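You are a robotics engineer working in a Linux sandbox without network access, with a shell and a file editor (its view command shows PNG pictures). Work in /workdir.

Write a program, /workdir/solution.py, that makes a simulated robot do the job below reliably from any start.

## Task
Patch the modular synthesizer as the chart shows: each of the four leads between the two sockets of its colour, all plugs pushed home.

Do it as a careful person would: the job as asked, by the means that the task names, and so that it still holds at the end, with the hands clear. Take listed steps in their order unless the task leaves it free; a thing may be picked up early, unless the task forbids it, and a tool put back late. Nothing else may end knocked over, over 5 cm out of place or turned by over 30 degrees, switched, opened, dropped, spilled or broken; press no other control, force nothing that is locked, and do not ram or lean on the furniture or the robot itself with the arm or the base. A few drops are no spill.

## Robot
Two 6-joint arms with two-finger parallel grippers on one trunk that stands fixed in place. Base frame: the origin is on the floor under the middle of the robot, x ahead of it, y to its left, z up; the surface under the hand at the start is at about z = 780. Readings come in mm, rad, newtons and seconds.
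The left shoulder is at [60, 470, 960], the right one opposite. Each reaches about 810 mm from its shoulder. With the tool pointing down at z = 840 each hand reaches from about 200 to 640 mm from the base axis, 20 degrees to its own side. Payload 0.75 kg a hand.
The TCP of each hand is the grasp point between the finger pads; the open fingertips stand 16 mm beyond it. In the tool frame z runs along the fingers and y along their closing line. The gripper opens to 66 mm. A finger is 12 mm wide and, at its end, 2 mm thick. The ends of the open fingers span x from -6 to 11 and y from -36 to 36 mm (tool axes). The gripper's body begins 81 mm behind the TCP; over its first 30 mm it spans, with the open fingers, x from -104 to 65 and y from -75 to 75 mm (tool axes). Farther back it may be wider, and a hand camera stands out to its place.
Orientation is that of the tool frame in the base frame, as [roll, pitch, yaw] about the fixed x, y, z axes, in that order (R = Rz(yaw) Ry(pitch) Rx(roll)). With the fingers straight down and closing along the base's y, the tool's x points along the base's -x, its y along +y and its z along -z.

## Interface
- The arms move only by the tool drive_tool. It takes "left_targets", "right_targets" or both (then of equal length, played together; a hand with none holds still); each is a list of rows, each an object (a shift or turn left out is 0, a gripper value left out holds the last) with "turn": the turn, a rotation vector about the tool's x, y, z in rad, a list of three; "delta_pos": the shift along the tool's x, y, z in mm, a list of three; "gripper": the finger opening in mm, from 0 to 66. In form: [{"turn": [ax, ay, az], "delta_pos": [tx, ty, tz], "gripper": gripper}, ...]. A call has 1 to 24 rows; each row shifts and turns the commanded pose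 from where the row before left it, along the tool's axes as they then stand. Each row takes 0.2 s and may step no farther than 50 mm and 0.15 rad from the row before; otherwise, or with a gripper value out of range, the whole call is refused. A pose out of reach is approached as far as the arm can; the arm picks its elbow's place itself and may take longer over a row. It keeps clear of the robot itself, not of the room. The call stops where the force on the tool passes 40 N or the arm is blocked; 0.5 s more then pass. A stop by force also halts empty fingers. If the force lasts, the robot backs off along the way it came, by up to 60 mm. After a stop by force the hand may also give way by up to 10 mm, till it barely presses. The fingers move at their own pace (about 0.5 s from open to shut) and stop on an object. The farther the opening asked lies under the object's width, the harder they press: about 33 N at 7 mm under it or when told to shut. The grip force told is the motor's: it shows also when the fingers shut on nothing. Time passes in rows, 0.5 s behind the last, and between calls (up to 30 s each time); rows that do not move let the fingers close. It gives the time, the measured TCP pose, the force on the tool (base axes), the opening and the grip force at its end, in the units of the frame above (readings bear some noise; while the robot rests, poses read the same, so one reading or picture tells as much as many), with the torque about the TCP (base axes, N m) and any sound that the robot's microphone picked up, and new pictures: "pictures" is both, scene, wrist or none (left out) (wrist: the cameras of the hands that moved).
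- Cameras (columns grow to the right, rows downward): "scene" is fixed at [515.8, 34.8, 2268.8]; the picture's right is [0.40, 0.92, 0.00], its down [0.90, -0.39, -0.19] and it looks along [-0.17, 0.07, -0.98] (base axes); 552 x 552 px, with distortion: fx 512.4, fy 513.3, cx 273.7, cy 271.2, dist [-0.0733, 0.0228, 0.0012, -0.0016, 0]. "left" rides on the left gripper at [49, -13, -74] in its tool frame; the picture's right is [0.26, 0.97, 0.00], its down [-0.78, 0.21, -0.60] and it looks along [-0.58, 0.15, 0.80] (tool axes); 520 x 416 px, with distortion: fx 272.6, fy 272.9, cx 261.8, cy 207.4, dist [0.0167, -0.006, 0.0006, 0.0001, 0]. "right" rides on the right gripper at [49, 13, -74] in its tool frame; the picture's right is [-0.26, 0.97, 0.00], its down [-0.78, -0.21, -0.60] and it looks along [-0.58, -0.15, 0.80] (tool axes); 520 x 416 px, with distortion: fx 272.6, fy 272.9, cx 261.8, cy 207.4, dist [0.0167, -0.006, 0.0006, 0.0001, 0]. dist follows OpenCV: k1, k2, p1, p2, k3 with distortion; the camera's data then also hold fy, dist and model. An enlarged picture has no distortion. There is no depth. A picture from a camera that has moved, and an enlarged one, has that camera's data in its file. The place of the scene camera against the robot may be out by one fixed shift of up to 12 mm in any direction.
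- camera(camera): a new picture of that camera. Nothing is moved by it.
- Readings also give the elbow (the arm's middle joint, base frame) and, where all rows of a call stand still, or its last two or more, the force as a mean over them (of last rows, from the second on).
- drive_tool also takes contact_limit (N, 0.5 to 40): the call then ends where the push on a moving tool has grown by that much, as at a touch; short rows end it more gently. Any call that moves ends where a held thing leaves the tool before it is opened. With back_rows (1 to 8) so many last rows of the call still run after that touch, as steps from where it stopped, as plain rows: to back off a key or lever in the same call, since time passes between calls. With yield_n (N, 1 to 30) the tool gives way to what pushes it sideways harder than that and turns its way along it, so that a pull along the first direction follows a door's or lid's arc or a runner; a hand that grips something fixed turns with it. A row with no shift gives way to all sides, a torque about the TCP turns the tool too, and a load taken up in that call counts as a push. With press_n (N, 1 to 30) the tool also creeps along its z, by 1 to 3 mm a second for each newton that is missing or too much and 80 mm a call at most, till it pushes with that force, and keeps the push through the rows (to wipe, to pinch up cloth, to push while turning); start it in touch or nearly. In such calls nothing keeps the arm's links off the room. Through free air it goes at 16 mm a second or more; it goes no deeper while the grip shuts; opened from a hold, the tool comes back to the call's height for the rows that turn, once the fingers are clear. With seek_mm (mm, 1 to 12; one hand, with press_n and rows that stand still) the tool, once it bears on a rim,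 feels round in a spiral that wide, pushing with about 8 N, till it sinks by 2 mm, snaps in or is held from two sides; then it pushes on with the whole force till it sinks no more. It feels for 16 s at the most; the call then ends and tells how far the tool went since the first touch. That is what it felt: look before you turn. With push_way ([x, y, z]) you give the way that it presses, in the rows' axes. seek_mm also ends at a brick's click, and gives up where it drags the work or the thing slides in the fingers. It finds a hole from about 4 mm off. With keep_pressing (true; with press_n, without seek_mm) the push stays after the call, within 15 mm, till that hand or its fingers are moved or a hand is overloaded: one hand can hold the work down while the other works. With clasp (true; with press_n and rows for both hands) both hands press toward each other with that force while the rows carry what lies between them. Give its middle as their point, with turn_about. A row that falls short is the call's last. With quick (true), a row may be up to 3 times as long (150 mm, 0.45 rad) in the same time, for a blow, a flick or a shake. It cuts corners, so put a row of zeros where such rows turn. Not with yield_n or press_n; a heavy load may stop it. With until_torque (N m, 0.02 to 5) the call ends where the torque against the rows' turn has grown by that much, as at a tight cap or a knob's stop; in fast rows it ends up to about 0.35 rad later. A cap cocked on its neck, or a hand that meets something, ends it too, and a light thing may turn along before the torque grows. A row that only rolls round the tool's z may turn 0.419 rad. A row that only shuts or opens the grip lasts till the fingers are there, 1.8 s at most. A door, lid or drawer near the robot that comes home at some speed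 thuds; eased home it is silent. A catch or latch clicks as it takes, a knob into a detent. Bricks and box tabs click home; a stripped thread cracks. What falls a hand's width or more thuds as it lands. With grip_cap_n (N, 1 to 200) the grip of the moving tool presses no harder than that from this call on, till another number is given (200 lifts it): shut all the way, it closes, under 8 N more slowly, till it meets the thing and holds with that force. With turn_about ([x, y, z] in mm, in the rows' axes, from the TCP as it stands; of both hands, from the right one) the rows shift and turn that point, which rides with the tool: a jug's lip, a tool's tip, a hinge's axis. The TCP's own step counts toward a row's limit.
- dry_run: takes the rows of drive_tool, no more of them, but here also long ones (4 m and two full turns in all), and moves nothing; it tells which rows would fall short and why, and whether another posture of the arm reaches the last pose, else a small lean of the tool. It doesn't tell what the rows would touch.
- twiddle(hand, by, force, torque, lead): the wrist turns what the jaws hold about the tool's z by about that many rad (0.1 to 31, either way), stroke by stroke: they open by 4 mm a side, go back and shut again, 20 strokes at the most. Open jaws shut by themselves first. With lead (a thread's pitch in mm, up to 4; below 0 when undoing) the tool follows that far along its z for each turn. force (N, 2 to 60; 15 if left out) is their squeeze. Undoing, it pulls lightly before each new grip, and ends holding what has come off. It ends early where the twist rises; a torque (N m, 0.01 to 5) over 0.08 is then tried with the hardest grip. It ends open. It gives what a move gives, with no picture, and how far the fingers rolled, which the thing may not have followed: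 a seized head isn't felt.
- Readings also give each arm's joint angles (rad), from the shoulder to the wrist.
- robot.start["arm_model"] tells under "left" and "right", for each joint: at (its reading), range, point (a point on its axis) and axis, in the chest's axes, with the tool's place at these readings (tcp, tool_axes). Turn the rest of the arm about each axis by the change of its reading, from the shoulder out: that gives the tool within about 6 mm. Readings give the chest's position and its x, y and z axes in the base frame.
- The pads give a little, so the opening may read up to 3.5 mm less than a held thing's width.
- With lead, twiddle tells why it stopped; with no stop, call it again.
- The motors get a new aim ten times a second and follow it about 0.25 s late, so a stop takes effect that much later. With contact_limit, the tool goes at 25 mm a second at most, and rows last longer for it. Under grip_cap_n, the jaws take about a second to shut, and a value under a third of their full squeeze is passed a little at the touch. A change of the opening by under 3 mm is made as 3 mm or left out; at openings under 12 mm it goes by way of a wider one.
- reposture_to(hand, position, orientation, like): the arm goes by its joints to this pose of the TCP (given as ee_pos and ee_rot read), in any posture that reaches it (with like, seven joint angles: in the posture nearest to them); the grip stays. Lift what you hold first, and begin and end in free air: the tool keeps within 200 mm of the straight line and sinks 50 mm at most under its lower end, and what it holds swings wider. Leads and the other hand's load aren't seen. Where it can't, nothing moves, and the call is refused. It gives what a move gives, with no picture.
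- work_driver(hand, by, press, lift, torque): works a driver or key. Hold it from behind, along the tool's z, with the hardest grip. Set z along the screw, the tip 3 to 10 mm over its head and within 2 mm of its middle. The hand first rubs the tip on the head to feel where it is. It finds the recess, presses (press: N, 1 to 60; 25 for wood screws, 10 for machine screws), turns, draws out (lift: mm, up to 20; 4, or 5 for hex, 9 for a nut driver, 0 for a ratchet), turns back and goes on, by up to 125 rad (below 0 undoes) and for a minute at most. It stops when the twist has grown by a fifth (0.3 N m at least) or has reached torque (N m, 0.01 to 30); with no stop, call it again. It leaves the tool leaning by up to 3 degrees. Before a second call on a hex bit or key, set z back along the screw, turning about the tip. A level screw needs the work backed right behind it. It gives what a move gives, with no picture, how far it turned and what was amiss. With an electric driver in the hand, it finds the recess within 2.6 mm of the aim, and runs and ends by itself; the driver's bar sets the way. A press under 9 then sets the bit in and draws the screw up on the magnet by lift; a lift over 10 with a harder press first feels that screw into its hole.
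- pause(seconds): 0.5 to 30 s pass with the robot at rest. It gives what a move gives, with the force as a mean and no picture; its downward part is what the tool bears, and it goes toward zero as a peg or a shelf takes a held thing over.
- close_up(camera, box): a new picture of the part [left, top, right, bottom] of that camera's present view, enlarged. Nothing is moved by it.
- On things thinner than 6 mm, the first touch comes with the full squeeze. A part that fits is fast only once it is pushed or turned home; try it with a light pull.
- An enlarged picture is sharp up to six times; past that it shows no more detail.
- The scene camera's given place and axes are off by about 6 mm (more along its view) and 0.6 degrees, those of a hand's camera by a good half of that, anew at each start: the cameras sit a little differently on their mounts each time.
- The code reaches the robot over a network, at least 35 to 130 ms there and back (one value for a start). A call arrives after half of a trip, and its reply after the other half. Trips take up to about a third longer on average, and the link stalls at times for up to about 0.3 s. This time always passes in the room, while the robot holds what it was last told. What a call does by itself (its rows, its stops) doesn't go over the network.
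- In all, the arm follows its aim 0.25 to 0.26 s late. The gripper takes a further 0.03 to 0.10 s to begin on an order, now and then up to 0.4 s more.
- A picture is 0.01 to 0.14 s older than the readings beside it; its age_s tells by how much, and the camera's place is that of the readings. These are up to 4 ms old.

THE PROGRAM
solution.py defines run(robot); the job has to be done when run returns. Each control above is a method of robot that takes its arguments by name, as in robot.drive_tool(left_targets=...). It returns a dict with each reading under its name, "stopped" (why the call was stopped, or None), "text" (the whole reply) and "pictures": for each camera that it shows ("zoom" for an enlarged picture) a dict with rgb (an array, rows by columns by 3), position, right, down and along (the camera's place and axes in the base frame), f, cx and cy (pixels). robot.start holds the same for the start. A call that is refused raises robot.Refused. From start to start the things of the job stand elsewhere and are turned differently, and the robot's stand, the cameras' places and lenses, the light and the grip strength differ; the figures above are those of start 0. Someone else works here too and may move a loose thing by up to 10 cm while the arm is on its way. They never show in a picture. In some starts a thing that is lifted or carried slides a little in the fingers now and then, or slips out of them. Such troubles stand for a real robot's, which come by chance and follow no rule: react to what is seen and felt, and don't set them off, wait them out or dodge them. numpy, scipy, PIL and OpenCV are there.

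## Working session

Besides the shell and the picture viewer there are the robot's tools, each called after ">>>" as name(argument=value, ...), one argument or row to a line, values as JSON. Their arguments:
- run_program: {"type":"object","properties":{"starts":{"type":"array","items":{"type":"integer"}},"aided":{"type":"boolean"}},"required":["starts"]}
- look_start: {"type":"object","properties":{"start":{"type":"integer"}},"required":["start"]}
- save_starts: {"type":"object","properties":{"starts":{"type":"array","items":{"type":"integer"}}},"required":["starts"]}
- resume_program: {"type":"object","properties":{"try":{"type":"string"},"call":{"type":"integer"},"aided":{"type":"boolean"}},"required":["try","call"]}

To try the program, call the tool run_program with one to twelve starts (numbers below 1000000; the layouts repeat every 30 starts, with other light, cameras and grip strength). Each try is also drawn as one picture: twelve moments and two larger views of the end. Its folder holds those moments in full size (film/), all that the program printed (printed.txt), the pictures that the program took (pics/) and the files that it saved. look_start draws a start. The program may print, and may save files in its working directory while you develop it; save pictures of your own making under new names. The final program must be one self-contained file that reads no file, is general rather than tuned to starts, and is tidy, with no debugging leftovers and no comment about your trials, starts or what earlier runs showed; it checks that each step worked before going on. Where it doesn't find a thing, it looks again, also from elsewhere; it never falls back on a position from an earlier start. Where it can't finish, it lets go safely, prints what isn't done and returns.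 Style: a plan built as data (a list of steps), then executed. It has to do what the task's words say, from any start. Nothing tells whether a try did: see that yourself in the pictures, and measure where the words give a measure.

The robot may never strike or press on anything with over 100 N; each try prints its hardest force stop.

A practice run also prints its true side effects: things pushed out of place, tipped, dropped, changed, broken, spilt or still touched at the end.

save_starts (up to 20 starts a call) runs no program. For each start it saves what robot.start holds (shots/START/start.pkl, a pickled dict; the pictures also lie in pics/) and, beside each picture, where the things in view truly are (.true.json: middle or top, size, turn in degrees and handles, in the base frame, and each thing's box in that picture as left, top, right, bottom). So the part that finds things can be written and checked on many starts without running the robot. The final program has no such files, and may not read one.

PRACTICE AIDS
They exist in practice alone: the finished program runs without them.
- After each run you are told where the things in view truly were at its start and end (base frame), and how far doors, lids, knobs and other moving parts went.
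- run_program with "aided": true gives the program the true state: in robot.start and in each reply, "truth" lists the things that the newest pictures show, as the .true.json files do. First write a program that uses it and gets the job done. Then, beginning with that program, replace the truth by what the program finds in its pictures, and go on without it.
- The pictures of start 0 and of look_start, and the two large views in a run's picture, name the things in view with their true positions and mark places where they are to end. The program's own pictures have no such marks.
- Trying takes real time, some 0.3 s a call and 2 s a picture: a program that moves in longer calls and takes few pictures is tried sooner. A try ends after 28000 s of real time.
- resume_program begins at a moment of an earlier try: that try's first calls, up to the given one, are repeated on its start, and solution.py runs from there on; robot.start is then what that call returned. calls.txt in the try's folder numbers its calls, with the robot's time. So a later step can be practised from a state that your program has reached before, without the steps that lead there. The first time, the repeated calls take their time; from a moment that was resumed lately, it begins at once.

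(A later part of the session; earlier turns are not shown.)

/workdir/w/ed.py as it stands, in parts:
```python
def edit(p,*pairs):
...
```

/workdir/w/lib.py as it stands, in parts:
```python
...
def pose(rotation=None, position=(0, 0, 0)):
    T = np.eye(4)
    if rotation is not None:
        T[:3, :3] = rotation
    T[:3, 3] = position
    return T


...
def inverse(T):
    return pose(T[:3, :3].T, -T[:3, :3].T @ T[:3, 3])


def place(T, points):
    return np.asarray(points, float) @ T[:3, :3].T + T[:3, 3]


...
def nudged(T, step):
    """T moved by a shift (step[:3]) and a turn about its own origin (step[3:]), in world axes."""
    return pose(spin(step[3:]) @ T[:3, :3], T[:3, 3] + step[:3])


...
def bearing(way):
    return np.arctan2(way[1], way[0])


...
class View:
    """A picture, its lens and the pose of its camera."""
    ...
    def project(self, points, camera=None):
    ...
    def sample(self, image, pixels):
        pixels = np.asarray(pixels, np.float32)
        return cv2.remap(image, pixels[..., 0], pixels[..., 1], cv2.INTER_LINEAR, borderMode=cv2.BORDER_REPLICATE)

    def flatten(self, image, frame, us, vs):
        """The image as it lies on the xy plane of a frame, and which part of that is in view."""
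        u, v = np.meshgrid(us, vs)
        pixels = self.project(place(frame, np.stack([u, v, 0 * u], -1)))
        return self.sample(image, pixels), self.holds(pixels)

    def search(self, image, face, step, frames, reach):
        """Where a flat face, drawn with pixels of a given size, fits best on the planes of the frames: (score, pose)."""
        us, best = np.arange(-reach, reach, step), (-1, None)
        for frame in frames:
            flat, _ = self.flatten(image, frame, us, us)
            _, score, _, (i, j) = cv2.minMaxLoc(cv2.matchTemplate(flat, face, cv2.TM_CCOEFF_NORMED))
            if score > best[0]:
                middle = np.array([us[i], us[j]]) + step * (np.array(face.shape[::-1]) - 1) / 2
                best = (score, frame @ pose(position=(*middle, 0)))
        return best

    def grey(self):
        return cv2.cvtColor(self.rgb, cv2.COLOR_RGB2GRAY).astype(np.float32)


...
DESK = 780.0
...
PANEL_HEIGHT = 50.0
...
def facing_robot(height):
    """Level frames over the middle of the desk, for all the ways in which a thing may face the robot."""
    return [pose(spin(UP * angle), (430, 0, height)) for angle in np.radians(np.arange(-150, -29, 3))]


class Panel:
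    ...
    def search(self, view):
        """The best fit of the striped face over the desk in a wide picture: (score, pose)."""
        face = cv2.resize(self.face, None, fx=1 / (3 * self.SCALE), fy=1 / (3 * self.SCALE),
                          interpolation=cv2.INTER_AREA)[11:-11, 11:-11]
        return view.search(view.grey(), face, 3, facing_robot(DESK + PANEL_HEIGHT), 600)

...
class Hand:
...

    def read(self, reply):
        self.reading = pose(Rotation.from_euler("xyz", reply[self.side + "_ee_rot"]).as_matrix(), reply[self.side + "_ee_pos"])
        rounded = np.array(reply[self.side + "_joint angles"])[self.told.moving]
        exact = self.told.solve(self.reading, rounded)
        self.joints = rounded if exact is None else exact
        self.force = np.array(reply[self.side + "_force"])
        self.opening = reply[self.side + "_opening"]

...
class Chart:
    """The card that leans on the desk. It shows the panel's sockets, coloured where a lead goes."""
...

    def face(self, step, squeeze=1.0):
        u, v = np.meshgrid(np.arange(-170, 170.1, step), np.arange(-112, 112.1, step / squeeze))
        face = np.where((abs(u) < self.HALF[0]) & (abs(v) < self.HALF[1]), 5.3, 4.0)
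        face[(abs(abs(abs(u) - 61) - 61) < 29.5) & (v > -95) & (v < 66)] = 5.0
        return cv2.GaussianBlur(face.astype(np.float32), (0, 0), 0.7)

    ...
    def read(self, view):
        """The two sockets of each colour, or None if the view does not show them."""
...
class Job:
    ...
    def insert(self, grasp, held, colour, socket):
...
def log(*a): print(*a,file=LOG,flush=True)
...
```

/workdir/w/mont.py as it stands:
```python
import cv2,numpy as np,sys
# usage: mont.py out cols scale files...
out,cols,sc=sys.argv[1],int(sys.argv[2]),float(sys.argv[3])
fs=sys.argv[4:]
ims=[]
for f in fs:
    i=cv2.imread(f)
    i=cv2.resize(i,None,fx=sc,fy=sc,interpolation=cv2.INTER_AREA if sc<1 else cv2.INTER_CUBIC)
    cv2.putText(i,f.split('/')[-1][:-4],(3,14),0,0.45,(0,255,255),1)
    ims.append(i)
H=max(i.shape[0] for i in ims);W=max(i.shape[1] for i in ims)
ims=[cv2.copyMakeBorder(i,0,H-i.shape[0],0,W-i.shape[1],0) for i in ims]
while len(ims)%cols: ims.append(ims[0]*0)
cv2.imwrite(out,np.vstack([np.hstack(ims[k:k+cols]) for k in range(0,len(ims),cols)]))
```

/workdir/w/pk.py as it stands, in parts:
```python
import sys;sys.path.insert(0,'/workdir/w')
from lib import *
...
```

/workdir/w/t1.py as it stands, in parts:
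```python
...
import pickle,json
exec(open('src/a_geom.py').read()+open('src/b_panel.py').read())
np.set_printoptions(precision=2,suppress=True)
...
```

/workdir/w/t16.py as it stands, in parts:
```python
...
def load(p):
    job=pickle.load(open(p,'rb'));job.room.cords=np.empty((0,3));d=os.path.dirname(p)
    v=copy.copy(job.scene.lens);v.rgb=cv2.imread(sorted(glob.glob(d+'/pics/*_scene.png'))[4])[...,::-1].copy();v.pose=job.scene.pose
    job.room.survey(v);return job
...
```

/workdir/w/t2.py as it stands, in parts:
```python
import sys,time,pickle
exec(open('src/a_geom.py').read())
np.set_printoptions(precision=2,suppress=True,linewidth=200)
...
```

View /tmp/m.png

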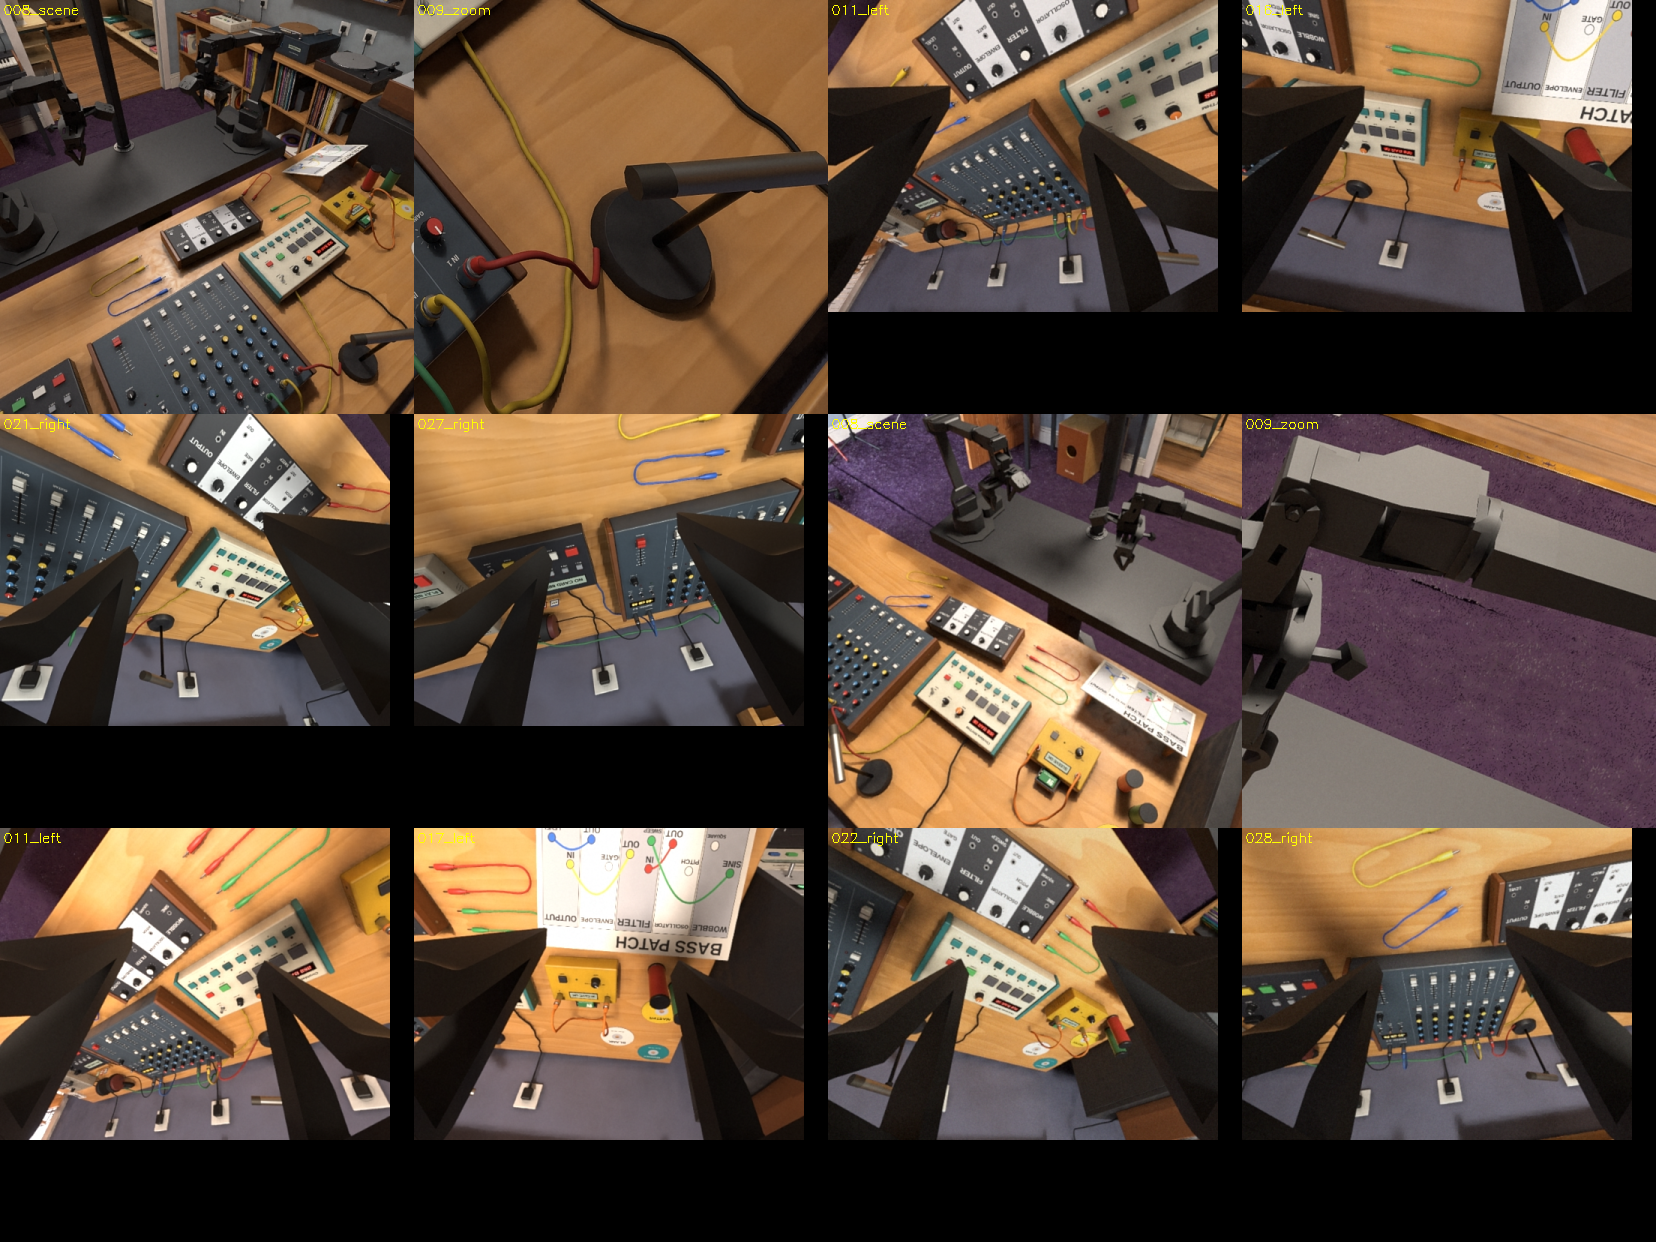

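```bash
cd /workdir; cat > /tmp/e2.py <<'E'
import sys;sys.path.insert(0,'/workdir/w')
from ed import edit
edit('src/a_geom.py',
(("    def search(self, image, face, step, frames, reach):","    def grey"),
'''    def search(self, image, face, step, frames, reach):
        """Where a flat face, drawn with pixels of a given size, fits best on the planes of the frames: (score, pose)."""
        us, vs = (np.arange(-half, half, step) for half in reach)
        best = (-1, None)
        for frame in frames:
            flat, _ = self.flatten(image, frame, us, vs)
            _, score, _, (i, j) = cv2.minMaxLoc(cv2.matchTemplate(flat, face, cv2.TM_CCOEFF_NORMED))
            if score > best[0]:
                middle = np.array([us[i], vs[j]]) + step * (np.array(face.shape[::-1]) - 1) / 2
                best = (score, frame @ pose(position=(*middle, 0)))
        return best

'''))
edit('src/b_panel.py',("facing_robot(DESK + PANEL_HEIGHT), 600)","facing_robot(DESK + PANEL_HEIGHT), (600, 600))"))
edit('src/e_room.py',
(("    def face(self, step, squeeze=1.0):","    def read(self"),
'''    def face(self, step):
        u, v = np.meshgrid(np.arange(-170, 170.1, step), np.arange(-112, 112.1, step))
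        face = np.where((abs(u) < self.HALF[0]) & (abs(v) < self.HALF[1]), 5.3, 4.0)
        face[(abs(abs(abs(u) - 61) - 61) < 29.5) & (v > -95) & (v < 66)] = 5.0
        return cv2.GaussianBlur(face.astype(np.float32), (0, 0), 0.7)

    def search(self, view, near=False):
        """The best fit of the card anywhere on the desk, or near where it was: (score, pose)."""
        image, eye = np.log(view.rgb[..., 2].astype(np.float32) + 30), view.pose[:3, 3]

        def fit(levels, step, reach):
            score, found = view.search(image, self.face(step), step, [level @ self.LEAN for level in levels], reach)
            sight = found[:3, 3] - eye
            return score, pose(found[:3, :3], eye + sight * (DESK + self.HEIGHT - eye[2]) / sight[2])

        found = self.pose
        if not near:
            _, found = fit([level @ pose(position=(0, back, 0)) for level in facing_robot(DESK + self.HEIGHT)[::2]
                            for back in range(-420, 421, 35)], 5, (1000, 160))
        for step, turn in ((3, 0.05), (1.5, 0.012)):
            score, found = fit([nudged(found @ inverse(self.LEAN), (0, 0, 0, 0, 0, turn * k)) for k in range(-3, 4)], step, (210, 210))
        return score, found

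'''))
E
python /tmp/e2.py; sh w/mk.sh; cat > w/ch.py <<'E'
import sys;sys.path.insert(0,'/workdir/w')
from lib import *
import glob,json
from multiprocessing import Pool
def view(f):
    j=json.load(open(f[:-4]+'.json'));j['rgb']=cv2.imread(f)[...,::-1];return View(j)
def one(f):
    cv2.setNumThreads(1)
    t=time.process_time();s,p=Chart().search(view(f))
    k=int(f.split('/')[3].split('start')[-1])%30
    return k,f.split('/')[3],round(s,2),p[:3,3].round(),round(np.degrees(bearing(p[:3,1]))),round(time.process_time()-t,1)
fs=sorted(glob.glob('/workdir/runs/045_*/pics/008_scene.png'))+sorted(glob.glob('/workdir/shots/*/pics/000_scene.png'))
import os;print(os.cpu_count())
with Pool(4) as P: R=P.map(one,fs)
for k in range(20):
    r=[x for x in R if x[0]==k];m=np.median([x[3] for x in r],0)
    print(k,m,[x[2] for x in r],[(x[1],x[2],x[3],x[4]) for x in r if np.linalg.norm(x[3]-m)>30])
print(R[:10])
E
cd /tmp; time python /workdir/w/ch.py
```

```text
2
0 [338. 593. 835.] [0.72, 0.66, 0.6, 0.76, 0.71, 0.74, 0.75] []
1 [386. 650. 835.] [0.68, 0.8, 0.77, 0.74, 0.8, 0.76, 0.81] []
2 [367. 455. 835.] [0.64, 0.55, 0.78, 0.84, 0.71, 0.72, 0.62] []
3 [501.  441.5 835. ] [0.69, 0.79, 0.79, 0.78, 0.82, 0.78] []
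4 [348.  658.5 835. ] [0.76, 0.84, 0.75, 0.74, 0.65, 0.78, 0.71, 0.73] []
5 [470. 475. 835.] [0.63, 0.8, 0.74, 0.75, 0.76] []
6 [455.  513.5 835. ] [0.79, 0.76, 0.72, 0.7, 0.85, 0.82] []
7 [343. 431. 835.] [0.87, 0.69, 0.7, 0.66, 0.7, 0.6, 0.68] [('37', 0.66, array([108., 247., 835.]), 0)]
8 [514. 512. 835.] [0.64, 0.76, 0.75, 0.74, 0.75, 0.86, 0.77] [('045_start38', 0.64, array([ 280., -446.,  835.]), -1)]
9 [327. 565. 835.] [0.73, 0.76, 0.68, 0.75, 0.77, 0.77, 0.78] []
10 [474.5 425.  835. ] [0.78, 0.72, 0.71, 0.78, 0.81, 0.76] []
11 [432.5 571.5 835. ] [0.77, 0.82, 0.77, 0.78, 0.79, 0.73] []
12 [392.5 584.  835. ] [0.77, 0.8, 0.81, 0.73, 0.72, 0.79] []
13 [469.5 446.5 835. ] [0.77, 0.76, 0.78, 0.75, 0.82, 0.62] []
14 [350.5 606.5 835. ] [0.84, 0.74, 0.72, 0.77, 0.72, 0.72, 0.54, 0.71] []
15 [507.5 507.  835. ] [0.7, 0.79, 0.72, 0.7, 0.79, 0.78] []
16 [418.5 461.  835. ] [0.78, 0.82, 0.78, 0.82, 0.75, 0.79] []
17 [512. 535. 835.] [0.64, 0.81, 0.73, 0.75, 0.73, 0.65, 0.7] [('167', 0.75, array([528., 561., 835.]), -5)]
18 [456. 518. 835.] [0.69, 0.77, 0.83, 0.82, 0.78, 0.68] []
19 [445. 562. 835.] [0.76, 0.74, 0.73, 0.75, 0.72, 0.77] []
[(2, '045_start122', 0.64, array([370., 471., 835.]), -1, 1.5), (14, '045_start134', 0.84, array([349., 602., 835.]), 11, 1.1), (9, '045_start159', 0.73, array([320., 572., 835.]), 1, 1.1), (4, '045_start34', 0.76, array([352., 646., 835.]), 3, 1.1), (8, '045_start38', 0.64, array([ 280., -446.,  835.]), -1, 1.1), (14, '045_start44', 0.74, array([352., 609., 835.]), 11, 1.0), (17, '045_start47', 0.64, array([504., 535., 835.]), -4, 1.2), (4, '045_start64', 0.84, array([360., 660., 835.]), 4, 1.1), (7, '045_start67', 0.87, array([356., 407., 835.]), -3, 1.1), (9, '045_start99', 0.76, array([327., 560., 835.]), 1, 1.5)]
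real	1m14.447s
user	2m23.125s
sys	0m3.527s
```

```bash
cd /workdir; grep -n "locate chart" runs/045_start38/log.txt | head -4;  grep -n "locate chart" runs/045_start47/log.txt | head -4; python w/mont.py /tmp/m.png 3 1 runs/045_start38/pics/008_scene.png runs/045_start38/pics/009_zoom.png runs/045_start47/pics/008_scene.png
```

```text
4:  locate chart 0.55 [1278.57  333.01  835.  ]
5:  locate chart 0.53 [1271.99  325.95  835.  ]
6:  locate chart 0.48 [ 168.86 -289.31  835.  ]
7:  locate chart 0.22 [  76.88 -205.01  835.  ]
4:  locate chart 0.70 [495.15 528.76 835.  ]
5:  locate chart 0.63 [495.76 528.72 835.  ]
15:  locate chart 0.70 [496.38 528.69 835.  ]
17:  locate chart 0.64 [495.77 528.72 835.  ]
```

View /tmp/m.png

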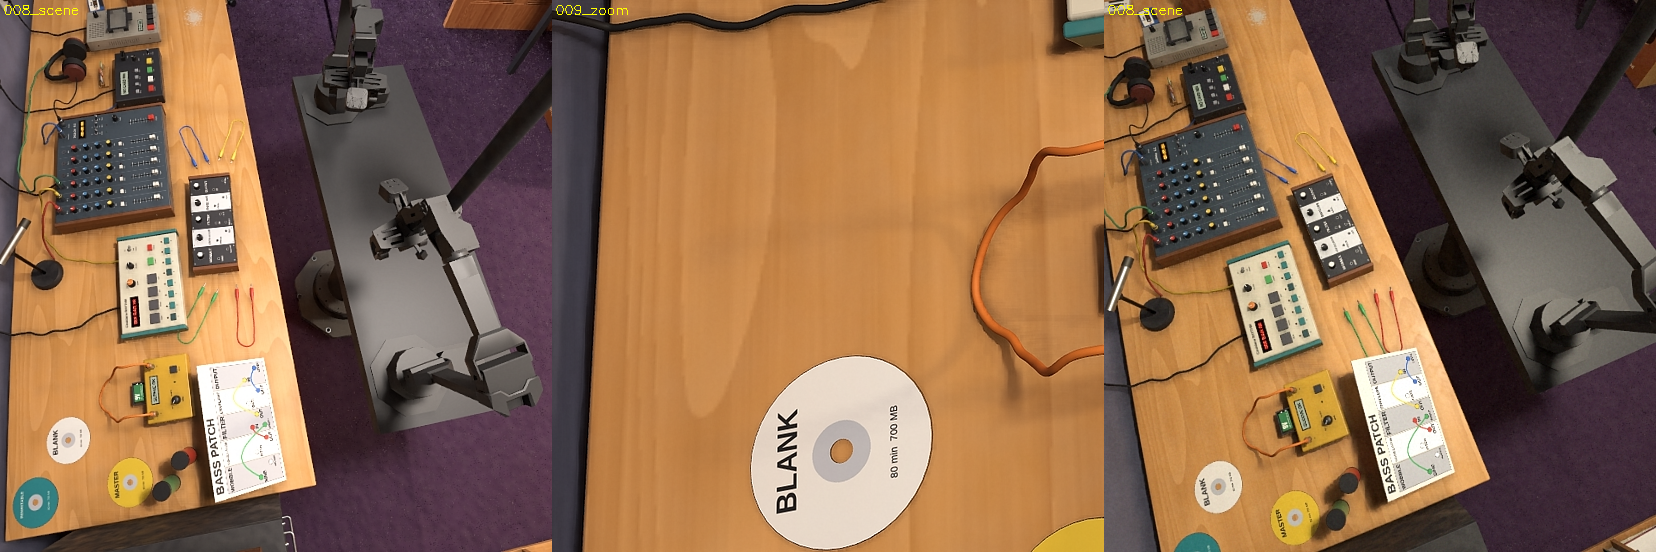

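```bash
cd /workdir; cat > w/ch2.py <<'E'
import sys;sys.path.insert(0,'/workdir/w')
from lib import *
import glob,json
from multiprocessing import Pool
TRUE={0:(338,593),1:(386,650),2:(367,455),3:(501,441),4:(348,658),5:(470,475),6:(455,513),7:(343,431),8:(514,512),9:(327,565),10:(474,425),11:(432,571),12:(392,584),13:(469,446),14:(350,606),15:(507,507),16:(418,461),17:(512,535),18:(456,518),19:(445,562)}
def view(f):
    j=json.load(open(f[:-4]+'.json'));j['rgb']=cv2.imread(f)[...,::-1];return View(j)
def face(step,m,stripe):
    C=Chart
    u, v = np.meshgrid(np.arange(-160-m, 160.1+m, step), np.arange(-102-m, 102.1+m, step))
    face = np.where((abs(u) < C.HALF[0]) & (abs(v) < C.HALF[1]), 5.3, 4.0)
    face[(abs(abs(abs(u) - 61) - 61) < 29.5) & (v > -95) & (v < 66)] = stripe
    return cv2.GaussianBlur(face.astype(np.float32), (0, 0), 0.7)
VAR=[(10,5.0,0),(25,5.0,0),(25,5.1,0),(25,5.1,1),(40,5.1,1),(25,5.1,2),(10,5.1,2)]
def one(f):
    cv2.setNumThreads(1)
    v=view(f);k=int(f.split('/')[3].split('start')[-1])%30
    b=v.rgb[...,2].astype(np.float32);mn=v.rgb.min(2).astype(np.float32)
    ims=[np.log(b+30),np.log(np.maximum(mn,60)+30),mn]
    us,vs=np.arange(-1000,1000,5),np.arange(-170,170,5);out=np.zeros((len(VAR),2))-1;eye=v.pose[:3,3]
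    F=[face(5,m,s) for m,s,_ in VAR]
    for level in facing_robot(835)[::2]:
        for back in range(-420,421,35):
            fr=level@pose(position=(0,back,0))@Chart.LEAN
            u,w=np.meshgrid(us,vs);px=v.project(place(fr,np.stack([u,w,0*u],-1)));fl=[v.sample(i,px) for i in ims]
            for n,(fa,(_,_,im)) in enumerate(zip(F,VAR)):
                _,s,_,(i,j)=cv2.minMaxLoc(cv2.matchTemplate(fl[im],fa,cv2.TM_CCOEFF_NORMED))
                p=place(fr,[*(np.array([us[i],vs[j]])+5*(np.array(fa.shape[::-1])-1)/2),0]);p=eye+(p-eye)*(835-eye[2])/(p[2]-eye[2])
                d=np.linalg.norm(p[:2]-TRUE[k])
                if d<60: out[n,0]=max(out[n,0],s)
                elif d>120: out[n,1]=max(out[n,1],s)
    return out
fs=sorted(glob.glob('/workdir/runs/0[34][5-9]_*/pics/008_scene.png'))+[f'/workdir/shots/{k}/pics/000_scene.png' for k in (37,30,31,32,33,36,40,41,42,43,45,46,48,49,60,61,62,63,65,66,68,71,73,78,167)]
with Pool(2) as P: R=np.array(P.map(one,fs))
for n,var in enumerate(VAR):
    d=R[:,n,0]-R[:,n,1];o=np.argsort(d)[:4];print(var,'true min %.2f med %.2f false max %.2f'%(R[:,n,0].min(),np.median(R[:,n,0]),R[:,n,1].max()),[(fs[i].split('/')[3],R[i,n].round(2)) for i in o])
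E
cd /tmp; time python /workdir/w/ch2.py
```

```text
(10, 5.0, 0) true min 0.51 med 0.77 false max 0.71 [('37', array([0.51, 0.64])), ('045_start38', array([0.7 , 0.71])), ('045_start47', array([0.63, 0.62])), ('045_start122', array([0.67, 0.58]))]
(25, 5.0, 0) true min 0.63 med 0.80 false max 0.69 [('37', array([0.63, 0.68])), ('045_start47', array([0.69, 0.6 ])), ('65', array([0.75, 0.67])), ('038_start19', array([0.78, 0.69]))]
(25, 5.1, 0) true min 0.63 med 0.80 false max 0.70 [('37', array([0.63, 0.68])), ('045_start47', array([0.69, 0.6 ])), ('038_start19', array([0.78, 0.7 ])), ('039_start19', array([0.78, 0.7 ]))]
(25, 5.1, 1) true min 0.62 med 0.84 false max 0.75 [('37', array([0.62, 0.74])), ('78', array([0.77, 0.69])), ('65', array([0.79, 0.71])), ('045_start47', array([0.75, 0.66]))]
(40, 5.1, 1) true min 0.66 med 0.86 false max 0.76 [('37', array([0.66, 0.75])), ('045_start47', array([0.78, 0.7 ])), ('36', array([0.86, 0.76])), ('038_start19', array([0.86, 0.75]))]
(25, 5.1, 2) true min 0.63 med 0.83 false max 0.73 [('37', array([0.63, 0.71])), ('36', array([0.81, 0.7 ])), ('038_start19', array([0.83, 0.73])), ('039_start19', array([0.83, 0.73]))]
(10, 5.1, 2) true min 0.45 med 0.76 false max 0.68 [('37', array([0.45, 0.68])), ('045_start47', array([0.65, 0.61])), ('78', array([0.66, 0.6 ])), ('30', array([0.67, 0.61]))]
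real	0m58.278s
user	1m45.180s
sys	0m0.155s
```

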